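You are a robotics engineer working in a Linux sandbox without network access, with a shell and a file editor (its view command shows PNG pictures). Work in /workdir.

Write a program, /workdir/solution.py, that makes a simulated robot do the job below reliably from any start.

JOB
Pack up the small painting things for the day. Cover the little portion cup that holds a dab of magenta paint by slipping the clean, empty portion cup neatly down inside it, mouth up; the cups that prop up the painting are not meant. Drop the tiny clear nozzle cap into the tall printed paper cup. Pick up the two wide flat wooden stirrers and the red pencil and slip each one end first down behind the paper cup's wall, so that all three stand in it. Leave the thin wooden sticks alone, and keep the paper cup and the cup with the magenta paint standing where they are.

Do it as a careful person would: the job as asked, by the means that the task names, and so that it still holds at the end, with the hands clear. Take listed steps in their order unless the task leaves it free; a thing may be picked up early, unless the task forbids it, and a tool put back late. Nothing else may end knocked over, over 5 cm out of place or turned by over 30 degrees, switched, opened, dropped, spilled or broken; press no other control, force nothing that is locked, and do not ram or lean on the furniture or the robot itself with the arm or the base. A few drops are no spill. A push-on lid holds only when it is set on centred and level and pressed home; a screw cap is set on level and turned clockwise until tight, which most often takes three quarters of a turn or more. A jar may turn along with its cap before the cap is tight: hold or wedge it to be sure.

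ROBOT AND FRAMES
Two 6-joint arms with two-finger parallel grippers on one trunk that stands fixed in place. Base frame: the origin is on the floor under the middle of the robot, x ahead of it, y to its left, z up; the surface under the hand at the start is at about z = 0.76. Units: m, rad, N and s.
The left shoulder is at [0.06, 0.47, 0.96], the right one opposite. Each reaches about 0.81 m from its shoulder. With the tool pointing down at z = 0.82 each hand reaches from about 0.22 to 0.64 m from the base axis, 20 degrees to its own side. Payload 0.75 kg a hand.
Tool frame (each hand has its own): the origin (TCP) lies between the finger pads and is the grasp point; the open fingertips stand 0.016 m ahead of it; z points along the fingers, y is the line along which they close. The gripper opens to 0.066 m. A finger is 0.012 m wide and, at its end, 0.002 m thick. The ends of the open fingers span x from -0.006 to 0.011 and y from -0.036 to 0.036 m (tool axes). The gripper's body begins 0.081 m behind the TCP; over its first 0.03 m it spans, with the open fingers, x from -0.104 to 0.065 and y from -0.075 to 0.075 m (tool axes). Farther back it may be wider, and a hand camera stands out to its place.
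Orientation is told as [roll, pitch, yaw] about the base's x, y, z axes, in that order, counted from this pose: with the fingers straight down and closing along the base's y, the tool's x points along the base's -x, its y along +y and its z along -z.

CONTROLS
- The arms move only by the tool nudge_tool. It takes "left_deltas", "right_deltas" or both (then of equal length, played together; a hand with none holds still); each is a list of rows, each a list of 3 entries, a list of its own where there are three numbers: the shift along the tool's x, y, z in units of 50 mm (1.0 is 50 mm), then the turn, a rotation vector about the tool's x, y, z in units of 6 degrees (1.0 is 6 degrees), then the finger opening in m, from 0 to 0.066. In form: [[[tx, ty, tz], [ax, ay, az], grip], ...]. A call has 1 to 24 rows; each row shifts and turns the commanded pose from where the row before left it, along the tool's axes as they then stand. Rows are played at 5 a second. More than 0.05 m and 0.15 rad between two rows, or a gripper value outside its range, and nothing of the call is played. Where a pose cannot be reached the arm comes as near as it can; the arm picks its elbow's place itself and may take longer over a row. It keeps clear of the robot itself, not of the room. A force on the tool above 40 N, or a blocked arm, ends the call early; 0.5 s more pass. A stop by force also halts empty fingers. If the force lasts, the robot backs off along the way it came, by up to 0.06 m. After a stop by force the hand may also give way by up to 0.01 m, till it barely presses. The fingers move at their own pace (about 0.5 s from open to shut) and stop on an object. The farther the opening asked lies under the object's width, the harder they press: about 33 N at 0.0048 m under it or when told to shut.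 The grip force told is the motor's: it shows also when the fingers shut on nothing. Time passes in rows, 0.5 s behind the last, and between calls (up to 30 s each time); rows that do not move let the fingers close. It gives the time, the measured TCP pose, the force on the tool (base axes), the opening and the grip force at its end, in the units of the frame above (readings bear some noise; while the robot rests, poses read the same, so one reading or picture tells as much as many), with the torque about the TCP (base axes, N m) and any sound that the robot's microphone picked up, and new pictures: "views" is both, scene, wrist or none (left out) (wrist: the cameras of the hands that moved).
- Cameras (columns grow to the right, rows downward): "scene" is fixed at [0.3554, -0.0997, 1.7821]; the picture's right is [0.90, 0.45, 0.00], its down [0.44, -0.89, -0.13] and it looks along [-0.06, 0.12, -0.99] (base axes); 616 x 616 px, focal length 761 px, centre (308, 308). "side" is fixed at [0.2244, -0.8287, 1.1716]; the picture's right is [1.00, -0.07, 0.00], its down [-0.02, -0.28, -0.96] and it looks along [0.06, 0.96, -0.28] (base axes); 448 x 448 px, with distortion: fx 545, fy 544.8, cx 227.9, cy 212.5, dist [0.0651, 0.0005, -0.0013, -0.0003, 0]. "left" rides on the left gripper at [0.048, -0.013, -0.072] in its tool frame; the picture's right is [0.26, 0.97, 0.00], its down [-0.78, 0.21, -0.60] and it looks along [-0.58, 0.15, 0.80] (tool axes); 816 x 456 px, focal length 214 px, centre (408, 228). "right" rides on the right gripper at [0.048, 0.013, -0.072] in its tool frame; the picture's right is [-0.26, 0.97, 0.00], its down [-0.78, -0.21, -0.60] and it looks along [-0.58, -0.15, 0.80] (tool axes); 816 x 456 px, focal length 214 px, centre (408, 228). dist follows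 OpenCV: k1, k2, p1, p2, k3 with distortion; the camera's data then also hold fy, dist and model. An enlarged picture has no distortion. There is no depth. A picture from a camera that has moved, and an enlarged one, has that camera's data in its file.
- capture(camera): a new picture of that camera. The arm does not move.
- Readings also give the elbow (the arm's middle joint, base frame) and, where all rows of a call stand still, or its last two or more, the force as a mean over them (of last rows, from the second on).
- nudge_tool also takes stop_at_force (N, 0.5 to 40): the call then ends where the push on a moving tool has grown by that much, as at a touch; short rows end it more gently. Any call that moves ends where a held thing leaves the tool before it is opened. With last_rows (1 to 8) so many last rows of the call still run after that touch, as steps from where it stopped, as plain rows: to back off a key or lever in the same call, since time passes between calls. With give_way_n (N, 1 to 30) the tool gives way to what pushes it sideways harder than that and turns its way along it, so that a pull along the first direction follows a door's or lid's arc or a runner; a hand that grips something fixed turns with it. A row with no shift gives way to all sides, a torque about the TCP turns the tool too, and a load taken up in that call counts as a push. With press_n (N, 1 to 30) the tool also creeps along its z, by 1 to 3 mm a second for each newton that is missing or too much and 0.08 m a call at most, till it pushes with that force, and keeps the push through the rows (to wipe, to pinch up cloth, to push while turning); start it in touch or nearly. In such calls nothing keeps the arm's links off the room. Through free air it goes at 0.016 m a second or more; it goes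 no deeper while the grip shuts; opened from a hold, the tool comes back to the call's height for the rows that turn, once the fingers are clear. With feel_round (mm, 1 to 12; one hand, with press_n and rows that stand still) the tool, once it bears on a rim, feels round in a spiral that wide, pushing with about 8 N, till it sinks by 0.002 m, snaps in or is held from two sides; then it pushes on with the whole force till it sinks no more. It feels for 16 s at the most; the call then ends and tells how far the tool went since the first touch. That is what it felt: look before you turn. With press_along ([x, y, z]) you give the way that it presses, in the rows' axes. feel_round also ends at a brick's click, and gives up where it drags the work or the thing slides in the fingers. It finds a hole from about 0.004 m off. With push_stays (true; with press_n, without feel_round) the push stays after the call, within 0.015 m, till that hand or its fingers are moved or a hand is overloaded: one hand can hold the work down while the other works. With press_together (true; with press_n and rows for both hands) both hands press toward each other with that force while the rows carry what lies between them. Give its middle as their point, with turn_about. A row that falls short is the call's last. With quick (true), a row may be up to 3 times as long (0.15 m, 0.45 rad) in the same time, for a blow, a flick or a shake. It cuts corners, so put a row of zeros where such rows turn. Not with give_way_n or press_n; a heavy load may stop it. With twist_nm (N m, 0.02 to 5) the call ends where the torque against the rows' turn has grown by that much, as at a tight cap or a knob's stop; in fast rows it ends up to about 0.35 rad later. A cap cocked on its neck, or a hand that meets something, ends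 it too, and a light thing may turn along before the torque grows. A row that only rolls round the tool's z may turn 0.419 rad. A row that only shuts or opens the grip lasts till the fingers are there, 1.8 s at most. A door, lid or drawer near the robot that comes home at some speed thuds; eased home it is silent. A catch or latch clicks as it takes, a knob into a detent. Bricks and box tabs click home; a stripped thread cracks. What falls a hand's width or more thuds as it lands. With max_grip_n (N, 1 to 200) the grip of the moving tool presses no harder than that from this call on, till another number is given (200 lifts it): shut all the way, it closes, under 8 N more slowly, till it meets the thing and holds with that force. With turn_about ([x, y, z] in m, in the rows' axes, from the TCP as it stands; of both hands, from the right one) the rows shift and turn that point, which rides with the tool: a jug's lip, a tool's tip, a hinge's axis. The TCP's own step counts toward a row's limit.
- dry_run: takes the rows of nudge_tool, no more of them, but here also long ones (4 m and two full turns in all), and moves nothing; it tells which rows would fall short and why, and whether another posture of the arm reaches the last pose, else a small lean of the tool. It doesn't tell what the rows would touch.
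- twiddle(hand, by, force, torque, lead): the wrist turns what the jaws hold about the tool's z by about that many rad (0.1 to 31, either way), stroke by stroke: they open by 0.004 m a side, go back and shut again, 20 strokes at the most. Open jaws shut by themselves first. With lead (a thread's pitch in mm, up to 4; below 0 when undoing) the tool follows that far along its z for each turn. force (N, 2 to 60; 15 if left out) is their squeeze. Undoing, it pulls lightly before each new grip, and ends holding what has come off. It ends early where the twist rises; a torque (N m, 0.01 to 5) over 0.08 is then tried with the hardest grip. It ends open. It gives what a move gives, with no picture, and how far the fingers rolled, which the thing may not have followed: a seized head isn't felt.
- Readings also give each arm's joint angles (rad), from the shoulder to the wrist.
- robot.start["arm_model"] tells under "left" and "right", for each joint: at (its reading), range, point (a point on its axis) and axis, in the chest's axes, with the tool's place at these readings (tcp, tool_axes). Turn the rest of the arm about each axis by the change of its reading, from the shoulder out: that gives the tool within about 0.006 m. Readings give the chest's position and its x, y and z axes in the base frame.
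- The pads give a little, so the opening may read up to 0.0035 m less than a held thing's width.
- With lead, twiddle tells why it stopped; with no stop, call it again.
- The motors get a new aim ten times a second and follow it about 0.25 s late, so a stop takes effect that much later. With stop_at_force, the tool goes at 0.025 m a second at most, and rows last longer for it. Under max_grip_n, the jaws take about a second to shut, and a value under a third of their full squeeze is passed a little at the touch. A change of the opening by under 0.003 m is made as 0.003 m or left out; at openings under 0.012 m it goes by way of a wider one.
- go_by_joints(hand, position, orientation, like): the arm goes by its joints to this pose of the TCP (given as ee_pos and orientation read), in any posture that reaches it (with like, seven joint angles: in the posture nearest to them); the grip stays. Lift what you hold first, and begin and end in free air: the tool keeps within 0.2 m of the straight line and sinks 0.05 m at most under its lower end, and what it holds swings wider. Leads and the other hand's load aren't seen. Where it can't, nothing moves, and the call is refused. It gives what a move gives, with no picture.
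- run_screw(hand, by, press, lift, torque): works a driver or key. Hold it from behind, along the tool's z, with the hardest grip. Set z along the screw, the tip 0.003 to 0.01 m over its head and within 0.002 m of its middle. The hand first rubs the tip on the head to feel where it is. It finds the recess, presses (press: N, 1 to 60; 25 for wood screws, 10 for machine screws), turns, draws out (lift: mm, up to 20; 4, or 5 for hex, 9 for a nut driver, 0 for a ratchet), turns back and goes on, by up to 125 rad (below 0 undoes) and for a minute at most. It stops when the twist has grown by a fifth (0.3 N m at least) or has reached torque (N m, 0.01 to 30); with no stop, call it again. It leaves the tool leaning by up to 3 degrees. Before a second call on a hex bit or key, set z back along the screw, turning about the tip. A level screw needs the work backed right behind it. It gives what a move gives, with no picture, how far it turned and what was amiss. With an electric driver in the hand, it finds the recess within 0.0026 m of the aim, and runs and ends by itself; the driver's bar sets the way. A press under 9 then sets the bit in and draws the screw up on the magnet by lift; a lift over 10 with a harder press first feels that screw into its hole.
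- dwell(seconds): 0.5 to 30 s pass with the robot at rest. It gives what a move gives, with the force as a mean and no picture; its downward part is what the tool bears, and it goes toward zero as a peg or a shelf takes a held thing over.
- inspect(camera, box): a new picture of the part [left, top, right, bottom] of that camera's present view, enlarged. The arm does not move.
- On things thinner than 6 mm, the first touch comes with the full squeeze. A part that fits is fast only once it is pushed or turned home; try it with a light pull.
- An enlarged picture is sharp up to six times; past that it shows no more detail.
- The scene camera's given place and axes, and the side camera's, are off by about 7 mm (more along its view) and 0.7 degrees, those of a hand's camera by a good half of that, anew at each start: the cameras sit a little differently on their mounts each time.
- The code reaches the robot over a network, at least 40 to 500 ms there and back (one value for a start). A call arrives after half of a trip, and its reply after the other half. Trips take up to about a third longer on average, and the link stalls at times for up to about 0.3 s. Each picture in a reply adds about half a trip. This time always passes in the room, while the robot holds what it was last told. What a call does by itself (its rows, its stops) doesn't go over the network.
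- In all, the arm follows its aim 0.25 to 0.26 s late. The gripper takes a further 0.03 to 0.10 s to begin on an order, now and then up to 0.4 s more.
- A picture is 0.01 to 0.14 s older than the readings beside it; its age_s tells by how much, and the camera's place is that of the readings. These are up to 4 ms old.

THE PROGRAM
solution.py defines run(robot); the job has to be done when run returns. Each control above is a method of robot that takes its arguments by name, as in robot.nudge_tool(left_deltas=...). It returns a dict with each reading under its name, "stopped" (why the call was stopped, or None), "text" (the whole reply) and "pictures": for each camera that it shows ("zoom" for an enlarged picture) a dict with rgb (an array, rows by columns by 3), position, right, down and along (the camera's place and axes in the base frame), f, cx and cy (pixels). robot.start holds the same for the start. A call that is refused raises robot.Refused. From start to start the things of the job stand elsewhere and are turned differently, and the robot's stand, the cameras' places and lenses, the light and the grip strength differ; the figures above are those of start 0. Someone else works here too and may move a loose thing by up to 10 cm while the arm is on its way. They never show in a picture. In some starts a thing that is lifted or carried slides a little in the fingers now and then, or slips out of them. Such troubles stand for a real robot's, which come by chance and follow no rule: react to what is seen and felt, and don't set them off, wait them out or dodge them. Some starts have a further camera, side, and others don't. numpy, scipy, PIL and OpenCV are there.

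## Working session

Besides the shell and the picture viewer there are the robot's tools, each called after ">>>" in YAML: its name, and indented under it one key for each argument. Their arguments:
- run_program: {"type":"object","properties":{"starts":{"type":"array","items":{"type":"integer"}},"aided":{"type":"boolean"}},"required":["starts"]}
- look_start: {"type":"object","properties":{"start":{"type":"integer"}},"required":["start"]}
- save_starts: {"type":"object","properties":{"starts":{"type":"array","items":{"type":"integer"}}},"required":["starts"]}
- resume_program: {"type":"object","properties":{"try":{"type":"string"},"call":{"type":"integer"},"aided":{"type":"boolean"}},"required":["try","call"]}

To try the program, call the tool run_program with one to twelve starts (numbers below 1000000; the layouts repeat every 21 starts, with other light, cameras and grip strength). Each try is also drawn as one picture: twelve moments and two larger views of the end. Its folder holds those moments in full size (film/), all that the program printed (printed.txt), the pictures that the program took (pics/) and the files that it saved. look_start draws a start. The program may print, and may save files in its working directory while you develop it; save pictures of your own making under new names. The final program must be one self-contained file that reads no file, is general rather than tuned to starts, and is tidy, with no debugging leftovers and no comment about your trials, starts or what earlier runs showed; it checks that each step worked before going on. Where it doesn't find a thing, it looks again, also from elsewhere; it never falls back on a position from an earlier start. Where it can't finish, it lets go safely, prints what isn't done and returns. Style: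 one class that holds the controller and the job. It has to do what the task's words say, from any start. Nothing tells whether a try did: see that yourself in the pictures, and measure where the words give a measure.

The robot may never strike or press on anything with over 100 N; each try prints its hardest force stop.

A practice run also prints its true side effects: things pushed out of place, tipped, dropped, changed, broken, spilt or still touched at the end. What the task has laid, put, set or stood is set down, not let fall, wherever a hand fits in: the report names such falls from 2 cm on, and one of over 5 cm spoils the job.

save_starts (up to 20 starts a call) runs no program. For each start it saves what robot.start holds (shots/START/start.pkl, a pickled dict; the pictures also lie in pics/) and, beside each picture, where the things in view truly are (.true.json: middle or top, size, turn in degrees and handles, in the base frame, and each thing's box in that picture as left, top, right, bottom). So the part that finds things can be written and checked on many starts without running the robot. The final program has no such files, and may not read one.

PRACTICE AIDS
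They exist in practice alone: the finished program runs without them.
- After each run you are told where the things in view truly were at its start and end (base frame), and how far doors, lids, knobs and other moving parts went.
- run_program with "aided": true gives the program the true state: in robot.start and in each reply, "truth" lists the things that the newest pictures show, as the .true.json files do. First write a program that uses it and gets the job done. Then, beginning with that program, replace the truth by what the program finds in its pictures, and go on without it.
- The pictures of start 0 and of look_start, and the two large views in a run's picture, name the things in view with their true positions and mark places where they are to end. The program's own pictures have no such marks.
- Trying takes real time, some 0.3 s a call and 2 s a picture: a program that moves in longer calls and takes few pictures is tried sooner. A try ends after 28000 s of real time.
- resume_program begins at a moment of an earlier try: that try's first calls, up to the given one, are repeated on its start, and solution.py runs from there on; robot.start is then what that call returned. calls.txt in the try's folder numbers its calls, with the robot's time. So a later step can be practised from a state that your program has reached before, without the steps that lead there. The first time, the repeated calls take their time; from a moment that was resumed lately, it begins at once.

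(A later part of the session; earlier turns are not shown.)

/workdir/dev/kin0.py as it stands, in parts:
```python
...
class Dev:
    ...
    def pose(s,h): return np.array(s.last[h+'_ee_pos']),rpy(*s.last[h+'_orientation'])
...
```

View /workdir/dev/v.png

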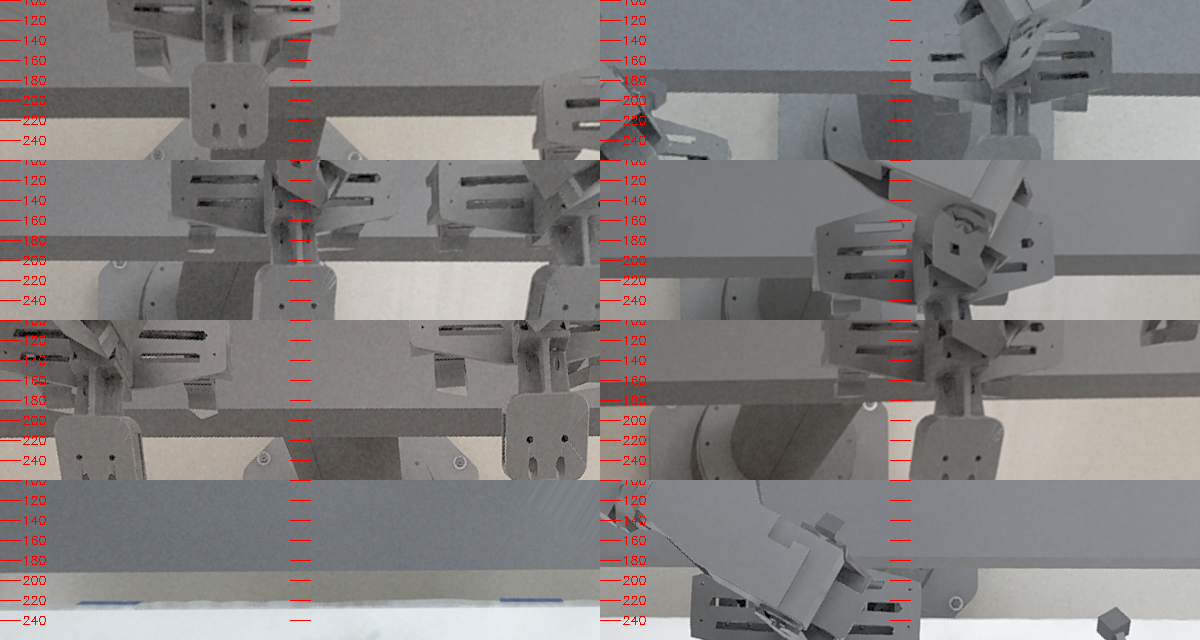

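```bash
cd /workdir; df -h . | tail -1; du -sh runs; mkdir -p src; cat > src/a_geom.py <<'E'
"""Packs up the small painting things with a two-armed robot.

The overhead camera finds the things. The hand cameras calibrate the arms against marks on the
table and measure each thing again from close by. Lengths are in m, angles in rad.
"""
from itertools import product
from types import SimpleNamespace as Record

import cv2
import numpy as np
from scipy import ndimage
from scipy.optimize import least_squares
from scipy.spatial.transform import Rotation

# ---------------------------------------------------------------------------- the things

TABLE = 0.76
UP = np.array([0.0, 0.0, 1.0])
PORTION = Record(foot=0.015, rim=0.021, mouth=0.018, height=0.035)
PAPER = Record(foot=0.031, rim=0.045, mouth=0.0415, height=0.112, floor=0.008)
CAP = Record(foot=0.008, rim=0.008, height=0.029)
STIRRER = Record(length=0.150, width=0.018, thick=0.002)
PENCIL = Record(length=0.172, width=0.0076, thick=0.0076)

# ---------------------------------------------------------------------------- the robot

DOWN = np.diag([-1.0, 1.0, -1.0])           # tool axes at zero roll, pitch and yaw
UPPER_ARM = np.array([0.05955, 0.0, 0.3])
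FOREARM, HAND = 0.3, 0.2
TIP = np.array([0.0, 0.0, 0.016])           # middle between the fingertips, tool frame
TIP_HALF_WIDTH = 0.006
OPEN = 0.066
STAND_FRONT, STAND_TOP = 0.19, 0.84         # the platform that carries the arms
# Postures that keep clear of the joints' ends, a stretched elbow and a straight wrist.
JOINTS_LOW = np.array([-2.9, -1.5, 0.55, -2.2, 0.4, -2.9])
JOINTS_HIGH = np.array([2.9, 1.15, 2.7, 2.2, 2.1, 2.9])
# How far an arm may be off: joint zeros, sag of three joints, shoulder, fingertips, camera axes.
ARM_DOUBT = np.repeat([0.025, 0.01, 0.0015, 0.0007, 0.005], [6, 3, 3, 3, 3])
SCENE_DOUBT = np.repeat([0.006, 0.009], 3)


def rot(vector):
    return Rotation.from_rotvec(vector).as_matrix()


def unrot(matrix):
    return Rotation.from_matrix(matrix).as_rotvec()


def unit(vector):
    return vector / np.linalg.norm(vector, axis=-1, keepdims=True)


def heading(angle):
    """The level unit vectors at these angles about z."""
    return np.stack([np.cos(angle), np.sin(angle), np.zeros_like(angle)], -1)


def circle(centre, radius, count=24):
    return centre + radius * heading(np.linspace(0, 2 * np.pi, count, endpoint=False))


def at_height(point, z):
    return np.array([point[0], point[1], z])


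def level_gap(a, b):
    return float(np.hypot(*(a - b)[:2]))


def tool_axes(yaw, lean):
    """Fingers down and closing along a level line; a positive lean points them to the tool's x."""
    angles = np.stack(np.broadcast_arrays(yaw, -np.asarray(lean)), -1)
    return Rotation.from_euler("ZY", angles).as_matrix().swapaxes(-1, -2).swapaxes(-1, -2) @ DOWN


def links(q):
    """The upper arm and the forearm as vectors, and the tool's axes, at these joint angles."""
    q = np.asarray(q)
    upper = Rotation.from_euler("ZY", q[..., :2])
    fore = Rotation.from_euler("ZY", np.stack([q[..., 0], q[..., 1] + q[..., 2]], -1))
    tool = fore * Rotation.from_euler("ZYZ", q[..., 3:])
    return upper.as_matrix() @ UPPER_ARM, fore.as_matrix()[..., 2] * FOREARM, tool.as_matrix()


def forward(shoulder, q):
    upper, fore, axes = links(q)
    return shoulder + upper + fore + HAND * axes[..., 2], axes


def inverse(shoulder, place, axes):
    """Joint angles for tool poses, elbow up. Out of reach, the elbow comes out stretched."""
    wrist = place - HAND * axes[..., 2] - shoulder
    upper, kink = np.linalg.norm(UPPER_ARM), np.arctan2(UPPER_ARM[0], UPPER_ARM[2])
    cos = ((wrist ** 2).sum(-1) - upper ** 2 - FOREARM ** 2) / (2 * upper * FOREARM)
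    bend = np.arccos(np.clip(cos, -1, 1))
    waist = np.arctan2(wrist[..., 1], wrist[..., 0])
    pitch = (np.arctan2(np.hypot(wrist[..., 0], wrist[..., 1]), wrist[..., 2])
             - np.arctan2(FOREARM * np.sin(bend), upper + FOREARM * np.cos(bend)))
    fore = Rotation.from_euler("ZY", np.stack([waist, pitch + bend], -1)).as_matrix()
    m = fore.swapaxes(-1, -2) @ axes
    return np.stack([waist, pitch - kink, bend + kink,
                     np.arctan2(m[..., 1, 2], m[..., 0, 2]), np.arccos(np.clip(m[..., 2, 2], -1, 1)),
                     np.arctan2(m[..., 2, 1], -m[..., 2, 0])], -1)


def joint_margin(q):
    return np.minimum(q - JOINTS_LOW, JOINTS_HIGH - q).min(-1)


def levers(q):
    """The level lever arms by which gravity loads the shoulder, the elbow and the wrist."""
    upper, fore, axes = links(q)
    out = heading(np.asarray(q)[..., 0])
    parts = [(link * out).sum(-1) for link in (upper, fore, axes[..., 2] * HAND / 2)]
    return np.stack([sum(parts), sum(parts[1:]), parts[2]], -1)


def friction_band(q):
    """By how much the command leads each joint while that turns backward, and while forward."""
    shoulder, elbow, wrist = levers(q)
    low = [-3.0, -84 * shoulder, -3 - 35 * elbow, -3.0, -4 - 37 * wrist, -4.0]
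    high = [3.0, 10 - 31 * shoulder, 5 - 17 * elbow, 3.0, 4 - 37 * wrist, 4.0]
    return np.array(low) / 1000, np.array(high) / 1000


def joint_bias(q, error):
    """True less read joint angles, for an arm with this error."""
    bias = np.zeros(np.shape(q)) + error[:6]
    bias[..., [1, 2, 4]] += levers(q) * error[6:9]
    return bias


def true_pose(arm, q, error):
    """Where the tool truly is when the joints read q."""
    place, axes = forward(arm.shoulder + error[9:12], q + joint_bias(q, error))
    return place + axes @ error[12:15], axes


def joints_for(arm, place, axes):
    """What the joints read when the tool truly is at this pose."""
    q = inverse(arm.shoulder + arm.error[9:12], place - axes @ arm.error[12:15], axes)
    return q - joint_bias(q, arm.error)


def camera_pose(arm, q, error):
    place, axes = true_pose(arm, q, error)
    camera = axes @ rot(error[15:]) @ arm.camera_axes
    return place + axes @ TIP - camera @ arm.tip_in_camera, camera


E
python3 - <<'E'
s=open('/workdir/src/a_geom.py').read()
s=s.replace('''    angles = np.stack(np.broadcast_arrays(yaw, -np.asarray(lean)), -1)
    return Rotation.from_euler("ZY", angles).as_matrix().swapaxes(-1, -2).swapaxes(-1, -2) @ DOWN''','''    return Rotation.from_euler("ZY", np.stack(np.broadcast_arrays(yaw, lean), -1)).as_matrix() @ DOWN''')
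open('/workdir/src/a_geom.py','w').write(s)
E
cat > src/b_cal.py <<'E'
# ---------------------------------------------------------------------------- pictures

def as_view(picture):
    u, _, vt = np.linalg.svd(np.array([picture["right"], picture["down"], picture["along"]], float).T)
    return Record(rgb=picture["rgb"], place=np.array(picture["position"], float), axes=u @ vt,
                  f=picture["f"], centre=np.array([picture["cx"], picture["cy"]]) - 0.5)


def placed(view, place, axes):
    return Record(**{**vars(view), "place": place, "axes": axes})


def shifted(view, error):
    return placed(view, view.place + error[:3], rot(error[3:]) @ view.axes)


def project(view, points):
    local = (points - view.place) @ view.axes
    return view.centre + view.f * local[..., :2] / np.maximum(local[..., 2:], 1e-4)


def rays(view, pixels):
    local = (np.asarray(pixels, float) - view.centre) / view.f
    return np.concatenate([local, np.ones_like(local[..., :1])], -1) @ view.axes.T


def cast(view, pixels, z):
    """The points at height z that these pixels show."""
    ray = rays(view, pixels)
    return view.place + ray * ((z - view.place[2]) / np.minimum(ray[..., 2], -1e-6))[..., None]


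def in_picture(view, pixels, border=0):
    size = np.array(view.rgb.shape[1::-1])
    return ((pixels >= border) & (pixels <= size - 1 - border)).all(-1)


def sample(view, image, points):
    """The image's values at a two-dimensional array of points, and which of them it shows."""
    pixels = np.clip(project(view, points), -1e4, 1e4).astype(np.float32)
    values = cv2.remap(image, pixels[..., 0], pixels[..., 1], cv2.INTER_LINEAR,
                       borderMode=cv2.BORDER_REPLICATE)
    return values, in_picture(view, pixels)


def blur(image, sigma):
    return cv2.GaussianBlur(image, (0, 0), sigma)


def grow(mask, size):
    return cv2.dilate(mask.astype(np.uint8), np.ones((2 * size + 1,) * 2, np.uint8)) > 0


def brightness(view):
    """The brightest channel, as a share of the table's."""
    value = blur(view.rgb.max(2).astype(np.float32), 0.7)
    return value / np.percentile(value, 80)


def dark_parts(view):
    """Mask of the large dark areas: the robot, the floor and the painting on its tray."""
    _, labels, stats, _ = cv2.connectedComponentsWithStats((brightness(view) < 0.5).astype(np.uint8))
    large = (stats[:, cv2.CC_STAT_AREA] > 1500)[labels] & (labels > 0)
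    return ~grow(~grow(large, 9), 6)


def hull_mask(view, bodies):
    """Mask of what these convex bodies, each given by points, cover in the picture."""
    mask = np.zeros(view.rgb.shape[:2], np.uint8)
    for points in bodies:
        ahead = points[(points - view.place) @ view.axes[:, 2] > 0.01]
        if len(ahead) > 2:
            pixels = np.clip(project(view, ahead), -8000, 8000).astype(np.int32)
            cv2.fillConvexPoly(mask, cv2.convexHull(pixels), 1)
    return mask > 0


def cone_points(foot, shape, pad=0.0):
    return np.vstack([circle(foot, shape.foot + pad), circle(foot + UP * shape.height, shape.rim + pad)])


# ---------------------------------------------------------------------------- calibration

CHART_STEP, PATCH = 0.0015, 9
CHART = np.stack(np.meshgrid(np.arange(0.15, 0.75, CHART_STEP), np.arange(-0.46, 0.46, CHART_STEP),
                             [TABLE], indexing="ij"), -1)[:, :, 0]


def chart_point(cells):
    return CHART[0, 0] + CHART_STEP * np.concatenate([cells, np.zeros_like(cells[..., :1])], -1)


def table_pattern(view, hidden):
    """The table's fine pattern as seen from straight above, and where the picture shows it."""
    rgb, seen = sample(view, view.rgb.astype(np.float32), CHART)
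    seen &= sample(view, hidden.astype(np.float32), CHART)[0] == 0
    log = np.log(rgb + 10)
    log = np.dstack([0.5 * log.mean(2), log[..., 0] - log[..., 1], log[..., 2] - log[..., 1]])
    weight = seen.astype(np.float32)
    fine, coarse = (blur(log * weight[..., None], sigma) / (blur(weight, sigma)[..., None] + 1e-4)
                    for sigma in (1.2, 5))
    return (fine - coarse) * weight[..., None], seen


def find_marks(view, bodies, sticks):
    """Paint spots and ends of sticks in the overhead picture that a hand camera can find again."""
    pattern, seen = table_pattern(view, dark_parts(view) | hull_mask(view, bodies))
    gx, gy = cv2.Sobel(pattern, -1, 1, 0) / 8, cv2.Sobel(pattern, -1, 0, 1) / 8
    xx, xy, yy = (blur(m.sum(2), 3) for m in (gx * gx, gx * gy, gy * gy))
    strength = np.sqrt(np.maximum((xx + yy) / 2 - np.hypot((xx - yy) / 2, xy), 0))
    inner = ndimage.minimum_filter(seen, 2 * PATCH + 3, mode="constant")
    cells = np.argwhere((strength == ndimage.maximum_filter(strength, 15)) & inner & (strength > 0.002))
    busy = np.linalg.norm(pattern, axis=2)
    marks = []
    for i, j in cells[np.argsort(-strength[tuple(cells.T)])]:
        ring = np.round(circle(np.array([i, j, 0]), PATCH + 1)[:, :2]).astype(int)
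        if np.median(busy[tuple(ring.T)]) > 0.25 * busy[i - 3:i + 4, j - 3:j + 4].max():
            continue
        point, z = CHART[i, j], TABLE
        for stick in sticks:
            if segment_distance(point, *stick.ends) < 0.02:
                z = stick.ends[:, 2].mean()
        marks.append(Record(cell=np.array([i, j]), pixel=project(view, point), z=z,
                            patch=pattern[i - PATCH:i + PATCH + 1, j - PATCH:j + PATCH + 1]))
    return marks[:70]


def segment_distance(points, a, b):
    along = np.clip((points - a) @ (b - a) / ((b - a) @ (b - a)), 0, 1)
    return np.linalg.norm(points - a - along[..., None] * (b - a), axis=-1)


def likeness(view, hidden, marks, reach):
    """For each mark, how well the picture matches it at shifts of up to reach cells."""
    pattern, seen = table_pattern(view, hidden)
    side = 2 * PATCH + 1
    pattern = np.pad(pattern, ((reach + PATCH,) * 2,) * 2 + ((0, 0),))
    energy = cv2.boxFilter((pattern ** 2).sum(2), -1, (side, side), normalize=False)[PATCH:-PATCH, PATCH:-PATCH]
    whole = np.pad(cv2.blur(seen.astype(np.float32), (side - 4, side - 4)) > 0.97, reach)
    scores = []
    for mark in marks:
        i, j = mark.cell
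        window = np.s_[i:i + 2 * reach + 1, j:j + 2 * reach + 1]
        area = pattern[i:i + 2 * reach + side, j:j + 2 * reach + side]
        own = (mark.patch ** 2).sum()
        theirs = np.maximum(energy[window], 0.2 * own)
        score = cv2.matchTemplate(area, mark.patch, cv2.TM_CCORR) / np.sqrt(own * theirs)
        scores.append(score * np.sqrt(np.minimum(1, 5 * own / theirs)) * whole[window])
    return np.array(scores)


def summit(score):
    """Where a score peaks, to a fraction of a cell; None if that is at its border."""
    i, j = np.unravel_index(score.argmax(), score.shape)
    s = score[max(i - 1, 0):i + 2, max(j - 1, 0):j + 2]
    if s.shape != (3, 3) or s.min() <= 0:
        return None
    cross = (s[2, 2] + s[0, 0] - s[2, 0] - s[0, 2]) / 4
    bend = np.array([[s[2, 1] + s[0, 1] - 2 * s[1, 1], cross], [cross, s[1, 2] + s[1, 0] - 2 * s[1, 1]]])
    if np.linalg.det(bend) <= 0:
        return None
    slope = np.array([s[2, 1] - s[0, 1], s[1, 2] - s[1, 0]]) / 2
    return np.array([i, j]) - np.clip(np.linalg.solve(bend, slope), -1, 1)


def match_marks(view, hidden, marks, reach):
    """The marks that the picture shows near their expected places, and their pixels in it."""
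    found, pixels = [], []
    for mark, score in zip(marks, likeness(view, hidden, marks, reach)):
        top = summit(score)
        if top is not None and score.max() > 0.7:
            found.append(mark)
            pixels.append(project(view, chart_point(mark.cell + top - reach)))
    return found, np.array(pixels).reshape(-1, 2)


def align_roughly(view, hidden, marks):
    """The view, turned and shifted so that it fits the marks; it may be many degrees off."""
    reach = 55
    scores = np.maximum(likeness(view, hidden, marks, reach) - 0.4, 0) ** 2
    scores = ndimage.uniform_filter(ndimage.maximum_filter(scores, (1, 11, 11)), (1, 5, 5))
    points = chart_point(np.array([mark.cell for mark in marks], float))
    turns = rot(np.radians(list(product(np.arange(-12, 12.1, 1.2), repeat=3))))
    ray = (points - view.place) @ turns
    seen_at = view.place + ray * (TABLE - view.place[2]) / np.minimum(ray[..., 2:], -1e-3)
    cells = np.clip(np.round((seen_at - points)[..., :2] / CHART_STEP), -reach, reach).astype(int)
    votes = scores[np.arange(len(marks)), cells[..., 0] + reach, cells[..., 1] + reach]
    view = placed(view, view.place, turns[(votes * (abs(cells) < reach).all(-1)).sum(1).argmax()] @ view.axes)
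    for reach in (12, 7):
        found, pixels = match_marks(view, hidden, marks, reach)
        if len(found) < 4:
            break
        points = chart_point(np.array([mark.cell for mark in found], float))
        fit = least_squares(lambda e: np.r_[(project(shifted(view, e), points) - pixels).ravel(), e * 50],
                            np.zeros(6), loss="cauchy", f_scale=2, x_scale=0.01)
        view = shifted(view, fit.x)
    return view


def tip_in_camera(arm, view, width):
    """The middle between the open fingertips in the camera's frame, from their inner corners."""
    corners = TIP + np.array([[TIP_HALF_WIDTH, -width / 2, 0], [TIP_HALF_WIDTH, width / 2, 0]])
    local = (corners - TIP) @ arm.camera_axes
    dark = cv2.morphologyEx((brightness(view) < 0.52).astype(np.uint8), cv2.MORPH_OPEN, np.ones((3, 3)))
    _, labels = cv2.connectedComponents(dark)
    found = []
    for side, corner in zip((-1, 1), local):
        def pixel(offset):
            point = arm.tip_in_camera + corner + np.array(offset) @ arm.camera_axes
            return view.centre + view.f * point[:2] / point[2]
        expected = pixel([0, 0, 0])
        u, v = np.clip(pixel([-0.003, side * 0.009, -0.022]), 0, np.array(dark.shape[::-1]) - 1).astype(int)
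        finger = np.argwhere((labels == labels[v, u]) & (dark > 0))[:, ::-1]
        finger = finger[np.linalg.norm(finger - expected, axis=1) < 0.15 * view.f]
        if len(finger) < 100:
            return None
        outward = unit(pixel([0.001, -side * 0.001, 0]) - expected)
        found.append(finger[np.argsort(finger @ outward)[-3:]].mean(0) + outward)

    def misses(tip):
        points = tip + local
        return (view.centre + view.f * points[:, :2] / points[:, 2:] - found).ravel()
    fit = least_squares(misses, arm.tip_in_camera, x_scale=0.001)
    return fit.x if abs(fit.fun).max() < 0.012 * view.f else None


def adjust(arms, scene, sightings, start):
    """Errors of the overhead camera and of both arms that best explain all sightings of marks.

    Also returns each sighting's misses, in units of what is to be expected.
    """
    doubt = np.r_[SCENE_DOUBT, ARM_DOUBT, ARM_DOUBT]
    groups = []
    for k, arm in enumerate(arms):
        own = [s for s in sightings if s.arm is arm]
        if own:
            which = np.concatenate([np.full(len(s.z), i) for i, s in enumerate(own)])
            groups.append((arm, slice(6 + 18 * k, 24 + 18 * k), np.array([s.q for s in own]), which,
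                           *(np.concatenate([getattr(s, key) for s in own])
                             for key in ("overhead", "z", "seen", "doubt"))))

    def misses(x):
        error, out = x * doubt, []
        for arm, part, q, which, overhead, z, seen, spread in groups:
            places, axes = camera_pose(arm, q, error[part])
            points = cast(shifted(scene, error[:6]), overhead, z)
            local = np.einsum("ki,kij->kj", points - places[which], axes[which])
            out.append((local[:, :2] / np.maximum(local[:, 2:], 0.01) - seen) / spread[:, None])
        return np.vstack(out)

    def softened(x, width):
        miss = misses(x)
        size = np.maximum((miss ** 2).sum(1, keepdims=True) / width ** 2, 1e-9)
        return np.r_[(miss * np.sqrt(np.log1p(size) / size)).ravel(), x]
    x = start / doubt
    for width in (8.0, 2.0):
        x = least_squares(softened, x, args=(width,), ftol=1e-4, max_nfev=30).x
    return x * doubt, np.linalg.norm(misses(x), axis=1)


def sighting(arm, q, view, marks, pixels):
    depth = (chart_point(np.array([m.cell for m in marks], float)) - view.place) @ view.axes[:, 2]
    return Record(arm=arm, q=q, overhead=np.array([m.pixel for m in marks]), z=np.array([m.z for m in marks]),
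                  seen=(pixels - view.centre) / view.f, doubt=np.hypot(0.002, 0.0005 / np.maximum(depth, 0.03)))


E
cat > dev/t5.py <<'E'
import sys,pickle,time
exec(open('/workdir/src/a_geom.py').read()+open('/workdir/src/b_cal.py').read())
np.set_printoptions(precision=2,suppress=True,linewidth=200)
def rp(r,h): return np.array(r[h+'_ee_pos']),Rotation.from_euler('xyz',r[h+'_orientation']).as_matrix()@DOWN
for s in map(int,sys.argv[1:]):
    L=pickle.load(open(f'/workdir/runs/004_start{s}/log.pkl','rb')); st=L[0][2]
    r=[r for t,c,r in L if t=='scene'][0]; sc=as_view(r['pictures']['scene']); T=r['truth']
    arms=[]
    for h in('left','right'):
        p,R=rp(st,h); v=as_view(st['pictures'][h]); ca=R.T@v.axes
        arms.append(Record(name=h,shoulder=np.array([0.06,0.47 if h=='left' else -0.47,0.96]),camera_axes=ca,tip_in_camera=(p+R@TIP-v.place)@v.axes,error=np.zeros(18)))
    z=[as_view(r['pictures']['zoom']) for t,c,r in L if t=='gripzoom']
    for a,v in zip(arms,z[1::2]):
        t=tip_in_camera(a,v,0.066); t2=tip_in_camera(a,as_view(st['pictures'][a.name]),0.066)
        print(a.name,'cam shift (tool)',-a.camera_axes@(t-a.tip_in_camera)*1e3, None if t2 is None else (t2-t)*1e3); a.tip_in_camera=t
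    sh={'paper cup':PAPER,'clean portion cup':PORTION,'nozzle cap':CAP}
    bodies=[cone_points(at_height(t['centre'],TABLE),sh[t['name']],0.02) for t in T if t['name'] in sh]
    sticks=[Record(ends=np.array(t['centre'])+np.array([[-1],[1]])*heading(np.radians(t['yaw']))*t['size'][0]/2) for t in T if t['name'] in('pencil','wide stirrer')]
    marks=find_marks(sc,bodies,sticks); print('marks',len(marks))
    shots=[]
    for a in arms:
        for t,c,r in L:
            if t=='cal' and a.name in r['pictures']:
                q=inverse(a.shoulder,*rp(r,a.name)); v=as_view(r['pictures'][a.name])
                shots.append((a,q,v,dark_parts(v)))
    first=[k for k in range(len(shots)) if k%22 in(0,2,3,6,7)]
    err=np.zeros(42); S=[]; t0=time.time()
    for k in first:
        a,q,v,d=shots[k]; v=placed(v,*camera_pose(a,q,a.error)); hid=d|hull_mask(v,bodies)
        v=align_roughly(v,hid,marks); m,px=match_marks(v,hid,marks,4); print(len(m),end=' ')
        if len(m)>=5: S.append(sighting(a,q,v,m,px))
    err,ms=adjust(arms,sc,S,err); print('|',np.median(ms),(ms<3).mean(),time.time()-t0)
    res=[]
    for sel in(first,range(len(shots))):
        sc2=shifted(sc,err[:6]); marks=find_marks(sc2,bodies,sticks); S=[]
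        for k in sel:
            a,q,v,d=shots[k]; a.error=err[6:24] if a is arms[0] else err[24:]
            v=placed(v,*camera_pose(a,q,a.error)); m,px=match_marks(v,d|hull_mask(v,bodies),marks,6)
            if m: S.append(sighting(a,q,v,m,px))
        t0=time.time(); err,ms=adjust(arms,sc,S,err); print(len(ms),'median',np.median(ms).round(2),(ms<3).mean().round(2),round(time.time()-t0,2),'scene',err[:6]*1e3)
        res.append([true_pose(a,q,err[6:24] if a is arms[0] else err[24:]) for a,q,v,d in shots])
    for e in(err[6:24],err[24:]): print('  off',np.degrees(e[:6]),'flex',np.degrees(e[6:9]),'base',e[9:12]*1e3,'tool',e[12:15]*1e3,'cam',np.degrees(e[15:]))
    print('  5 vs all: mm',np.sqrt(np.mean([(a[0]-b[0])**2 for a,b in zip(*res)],0))*1e3,'deg',np.degrees(np.sqrt(np.mean([unrot(a[1]@b[1].T)**2 for a,b in zip(*res)],0))))
E
python3 dev/t5.py 0 3 4 14
```

```text
/dev/vda        252G  2.2G   80G   3% /
514M	runs
left cam shift (tool) [-3.28  1.92 -0.74] [-0.11  0.54 -1.28]
right cam shift (tool) [-6.19 -0.19 -2.49] [ 0.09  0.38 -0.41]
marks 25
5 7 5 7 6 9 4 10 8 11 | 0.48108531538983357 0.9117647058823529 6.080361366271973
72 median 0.46 0.99 0.24 scene [ 0.23  6.98 -8.95 -1.63 -1.57 11.26]
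400 median 0.7 0.87 0.34 scene [-5.94  7.16 -9.06 -2.22 -9.57  8.07]
  off [ 0.28  0.17 -0.5  -0.07  0.5  -2.18] flex [-0.41  0.14  0.07] base [ 0.55  0.11 -0.79] tool [1.56 0.32 0.52] cam [ 0.23 -0.21 -0.09]
  off [ 0.03 -0.54 -0.03  0.75 -1.55  1.95] flex [ 0.48  0.27 -0.14] base [-0.17 -0.56 -1.76] tool [2.46 0.21 0.46] cam [ 0.03 -0.18  0.08]
  5 vs all: mm [1.37 0.94 0.29] deg [0.1  0.14 0.18]
left cam shift (tool) [-0.63 -1.21 -2.69] [-0.05  0.34 -0.51]
right cam shift (tool) [-4.93 -4.38  0.76] [ 0.01  0.39 -0.57]
marks 26
4 5 4 4 4 8 5 10 5 7 | 0.6590899001650399 0.875 4.454328298568726
59 median 0.53 0.97 0.31 scene [ 3.17  0.83  3.13 -6.69  1.69  0.51]
232 median 0.69 0.93 0.41 scene [ 3.43 -3.91  5.6  -2.64 -0.42 -4.06]
  off [ 0.02 -0.27  0.13 -0.74 -0.66  1.69] flex [ 0.15 -0.18 -0.23] base [-0.48  1.23 -0.24] tool [1.58 0.27 0.1 ] cam [0.03 0.5  0.07]
  off [-1.34 -0.73  0.34  3.54  0.31  1.53] flex [ 0.21 -0.04  0.03] base [ 0.26 -0.98 -2.19] tool [ 2.34 -0.11  0.21] cam [-0.01  0.4   0.06]
  5 vs all: mm [0.81 1.02 0.34] deg [0.2  0.25 0.25]
left cam shift (tool) [-1.51 -0.02  1.32] [-0.06  0.36 -0.9 ]
right cam shift (tool) [ 2.99 -0.37 -1.7 ] None
marks 22
2 1 0 5 3 13 6 9 5 6 | 0.51911570803852 0.9545454545454546 3.813059091567993
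45 median 0.59 0.89 0.22 scene [  0.22   2.98 -10.03  -5.48 -14.23   5.65]
266 median 0.78 0.91 0.45 scene [  2.34   1.35  -7.62  -5.76 -13.62   2.9 ]
  off [-0.21  0.82 -0.87  1.    1.91 -0.86] flex [-0.39 -0.2   0.29] base [0.01 0.81 0.25] tool [ 2.28 -0.35 -1.18] cam [ 0.36 -0.12 -0.03]
  off [-0.24 -0.02 -0.08  0.86  0.37 -1.05] flex [0.03 0.33 0.37] base [-0.16 -0.9  -0.63] tool [ 2.43  0.37 -0.65] cam [-0.15  0.09 -0.04]
  5 vs all: mm [1.38 2.39 0.87] deg [0.22 0.16 0.24]
left cam shift (tool) [-4.56 -8.78  0.42] [-0.19  0.46 -0.82]
right cam shift (tool) [-2.23  0.4   2.09] [ 0.2   0.39 -0.35]
marks 27
3 3 6 4 2 10 5 9 8 9 | 0.6469557433538194 0.9574468085106383 5.066477298736572
61 median 0.56 0.93 0.16 scene [ 0.7   2.7   5.57 -0.43  8.88 -4.41]
350 median 0.96 0.84 0.36 scene [ 3.18  4.71  8.82 -1.95  9.4  -6.87]
  off [ 0.43 -0.51  0.14 -2.11 -0.32 -1.5 ] flex [0.28 0.29 0.22] base [-0.13  1.   -1.24] tool [ 2.11 -0.17 -0.21] cam [ 0.13  0.15 -0.06]
  off [-0.08  0.69 -0.81 -0.64  1.61 -0.07] flex [-0.39 -0.33  0.35] base [-0.06 -1.3  -0.55] tool [ 2.41 -0.14  0.19] cam [-0.19 -0.25 -0.  ]
  5 vs all: mm [0.86 1.26 0.94] deg [0.07 0.12 0.15]
```

```bash
cd /workdir; ls; ls src dev runs; cat src/a_geom.py
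```

```text
dev
pics
runs
shots
solution.py
src
start0
dev:
base.py
cal0.pkl
cal14.pkl
cal3.pkl
cal4.pkl
e1.py
e2.py
e3.py
e4.py
kin0.py
m0.png
m12.png
m18.png
m6.png
mont.py
summ.py
t1.py
t2.py
t3.py
t4.py
t5.py
v.png
v2.png
vis0.py

runs:
003_start0
004_start0
004_start14
004_start3
004_start4
005_start0
005_start7
006_start1
006_start2
006_start5

src:
a_geom.py
b_cal.py
"""Packs up the small painting things with a two-armed robot.

The overhead camera finds the things. The hand cameras calibrate the arms against marks on the
table and measure each thing again from close by. Lengths are in m, angles in rad.
"""
from itertools import product
from types import SimpleNamespace as Record

import cv2
import numpy as np
from scipy import ndimage
from scipy.optimize import least_squares
from scipy.spatial.transform import Rotation

# ---------------------------------------------------------------------------- the things

TABLE = 0.76
UP = np.array([0.0, 0.0, 1.0])
PORTION = Record(foot=0.015, rim=0.021, mouth=0.018, height=0.035)
PAPER = Record(foot=0.031, rim=0.045, mouth=0.0415, height=0.112, floor=0.008)
CAP = Record(foot=0.008, rim=0.008, height=0.029)
STIRRER = Record(length=0.150, width=0.018, thick=0.002)
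PENCIL = Record(length=0.172, width=0.0076, thick=0.0076)

# ---------------------------------------------------------------------------- the robot

DOWN = np.diag([-1.0, 1.0, -1.0])           # tool axes at zero roll, pitch and yaw
UPPER_ARM = np.array([0.05955, 0.0, 0.3])
FOREARM, HAND = 0.3, 0.2
TIP = np.array([0.0, 0.0, 0.016])           # middle between the fingertips, tool frame
TIP_HALF_WIDTH = 0.006
OPEN = 0.066
STAND_FRONT, STAND_TOP = 0.19, 0.84         # the platform that carries the arms
# Postures that keep clear of the joints' ends, a stretched elbow and a straight wrist.
JOINTS_LOW = np.array([-2.9, -1.5, 0.55, -2.2, 0.4, -2.9])
JOINTS_HIGH = np.array([2.9, 1.15, 2.7, 2.2, 2.1, 2.9])
# How far an arm may be off: joint zeros, sag of three joints, shoulder, fingertips, camera axes.
ARM_DOUBT = np.repeat([0.025, 0.01, 0.0015, 0.0007, 0.005], [6, 3, 3, 3, 3])
SCENE_DOUBT = np.repeat([0.006, 0.009], 3)


def rot(vector):
    return Rotation.from_rotvec(vector).as_matrix()


def unrot(matrix):
    return Rotation.from_matrix(matrix).as_rotvec()


def unit(vector):
    return vector / np.linalg.norm(vector, axis=-1, keepdims=True)


def heading(angle):
    """The level unit vectors at these angles about z."""
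    return np.stack([np.cos(angle), np.sin(angle), np.zeros_like(angle)], -1)


def circle(centre, radius, count=24):
    return centre + radius * heading(np.linspace(0, 2 * np.pi, count, endpoint=False))


def at_height(point, z):
    return np.array([point[0], point[1], z])


def level_gap(a, b):
    return float(np.hypot(*(a - b)[:2]))


def tool_axes(yaw, lean):
    """Fingers down and closing along a level line; a positive lean points them to the tool's x."""
    return Rotation.from_euler("ZY", np.stack(np.broadcast_arrays(yaw, lean), -1)).as_matrix() @ DOWN


def links(q):
    """The upper arm and the forearm as vectors, and the tool's axes, at these joint angles."""
    q = np.asarray(q)
    upper = Rotation.from_euler("ZY", q[..., :2])
    fore = Rotation.from_euler("ZY", np.stack([q[..., 0], q[..., 1] + q[..., 2]], -1))
    tool = fore * Rotation.from_euler("ZYZ", q[..., 3:])
    return upper.as_matrix() @ UPPER_ARM, fore.as_matrix()[..., 2] * FOREARM, tool.as_matrix()


def forward(shoulder, q):
    upper, fore, axes = links(q)
    return shoulder + upper + fore + HAND * axes[..., 2], axes


def inverse(shoulder, place, axes):
    """Joint angles for tool poses, elbow up. Out of reach, the elbow comes out stretched."""
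    wrist = place - HAND * axes[..., 2] - shoulder
    upper, kink = np.linalg.norm(UPPER_ARM), np.arctan2(UPPER_ARM[0], UPPER_ARM[2])
    cos = ((wrist ** 2).sum(-1) - upper ** 2 - FOREARM ** 2) / (2 * upper * FOREARM)
    bend = np.arccos(np.clip(cos, -1, 1))
    waist = np.arctan2(wrist[..., 1], wrist[..., 0])
    pitch = (np.arctan2(np.hypot(wrist[..., 0], wrist[..., 1]), wrist[..., 2])
             - np.arctan2(FOREARM * np.sin(bend), upper + FOREARM * np.cos(bend)))
    fore = Rotation.from_euler("ZY", np.stack([waist, pitch + bend], -1)).as_matrix()
    m = fore.swapaxes(-1, -2) @ axes
    return np.stack([waist, pitch - kink, bend + kink,
                     np.arctan2(m[..., 1, 2], m[..., 0, 2]), np.arccos(np.clip(m[..., 2, 2], -1, 1)),
                     np.arctan2(m[..., 2, 1], -m[..., 2, 0])], -1)


def joint_margin(q):
    return np.minimum(q - JOINTS_LOW, JOINTS_HIGH - q).min(-1)


def levers(q):
    """The level lever arms by which gravity loads the shoulder, the elbow and the wrist."""
    upper, fore, axes = links(q)
    out = heading(np.asarray(q)[..., 0])
    parts = [(link * out).sum(-1) for link in (upper, fore, axes[..., 2] * HAND / 2)]
    return np.stack([sum(parts), sum(parts[1:]), parts[2]], -1)


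def friction_band(q):
    """By how much the command leads each joint while that turns backward, and while forward."""
    shoulder, elbow, wrist = levers(q)
    low = [-3.0, -84 * shoulder, -3 - 35 * elbow, -3.0, -4 - 37 * wrist, -4.0]
    high = [3.0, 10 - 31 * shoulder, 5 - 17 * elbow, 3.0, 4 - 37 * wrist, 4.0]
    return np.array(low) / 1000, np.array(high) / 1000


def joint_bias(q, error):
    """True less read joint angles, for an arm with this error."""
    bias = np.zeros(np.shape(q)) + error[:6]
    bias[..., [1, 2, 4]] += levers(q) * error[6:9]
    return bias


def true_pose(arm, q, error):
    """Where the tool truly is when the joints read q."""
    place, axes = forward(arm.shoulder + error[9:12], q + joint_bias(q, error))
    return place + axes @ error[12:15], axes


def joints_for(arm, place, axes):
    """What the joints read when the tool truly is at this pose."""
    q = inverse(arm.shoulder + arm.error[9:12], place - axes @ arm.error[12:15], axes)
    return q - joint_bias(q, arm.error)


def camera_pose(arm, q, error):
    place, axes = true_pose(arm, q, error)
    camera = axes @ rot(error[15:]) @ arm.camera_axes
    return place + axes @ TIP - camera @ arm.tip_in_camera, camera
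```

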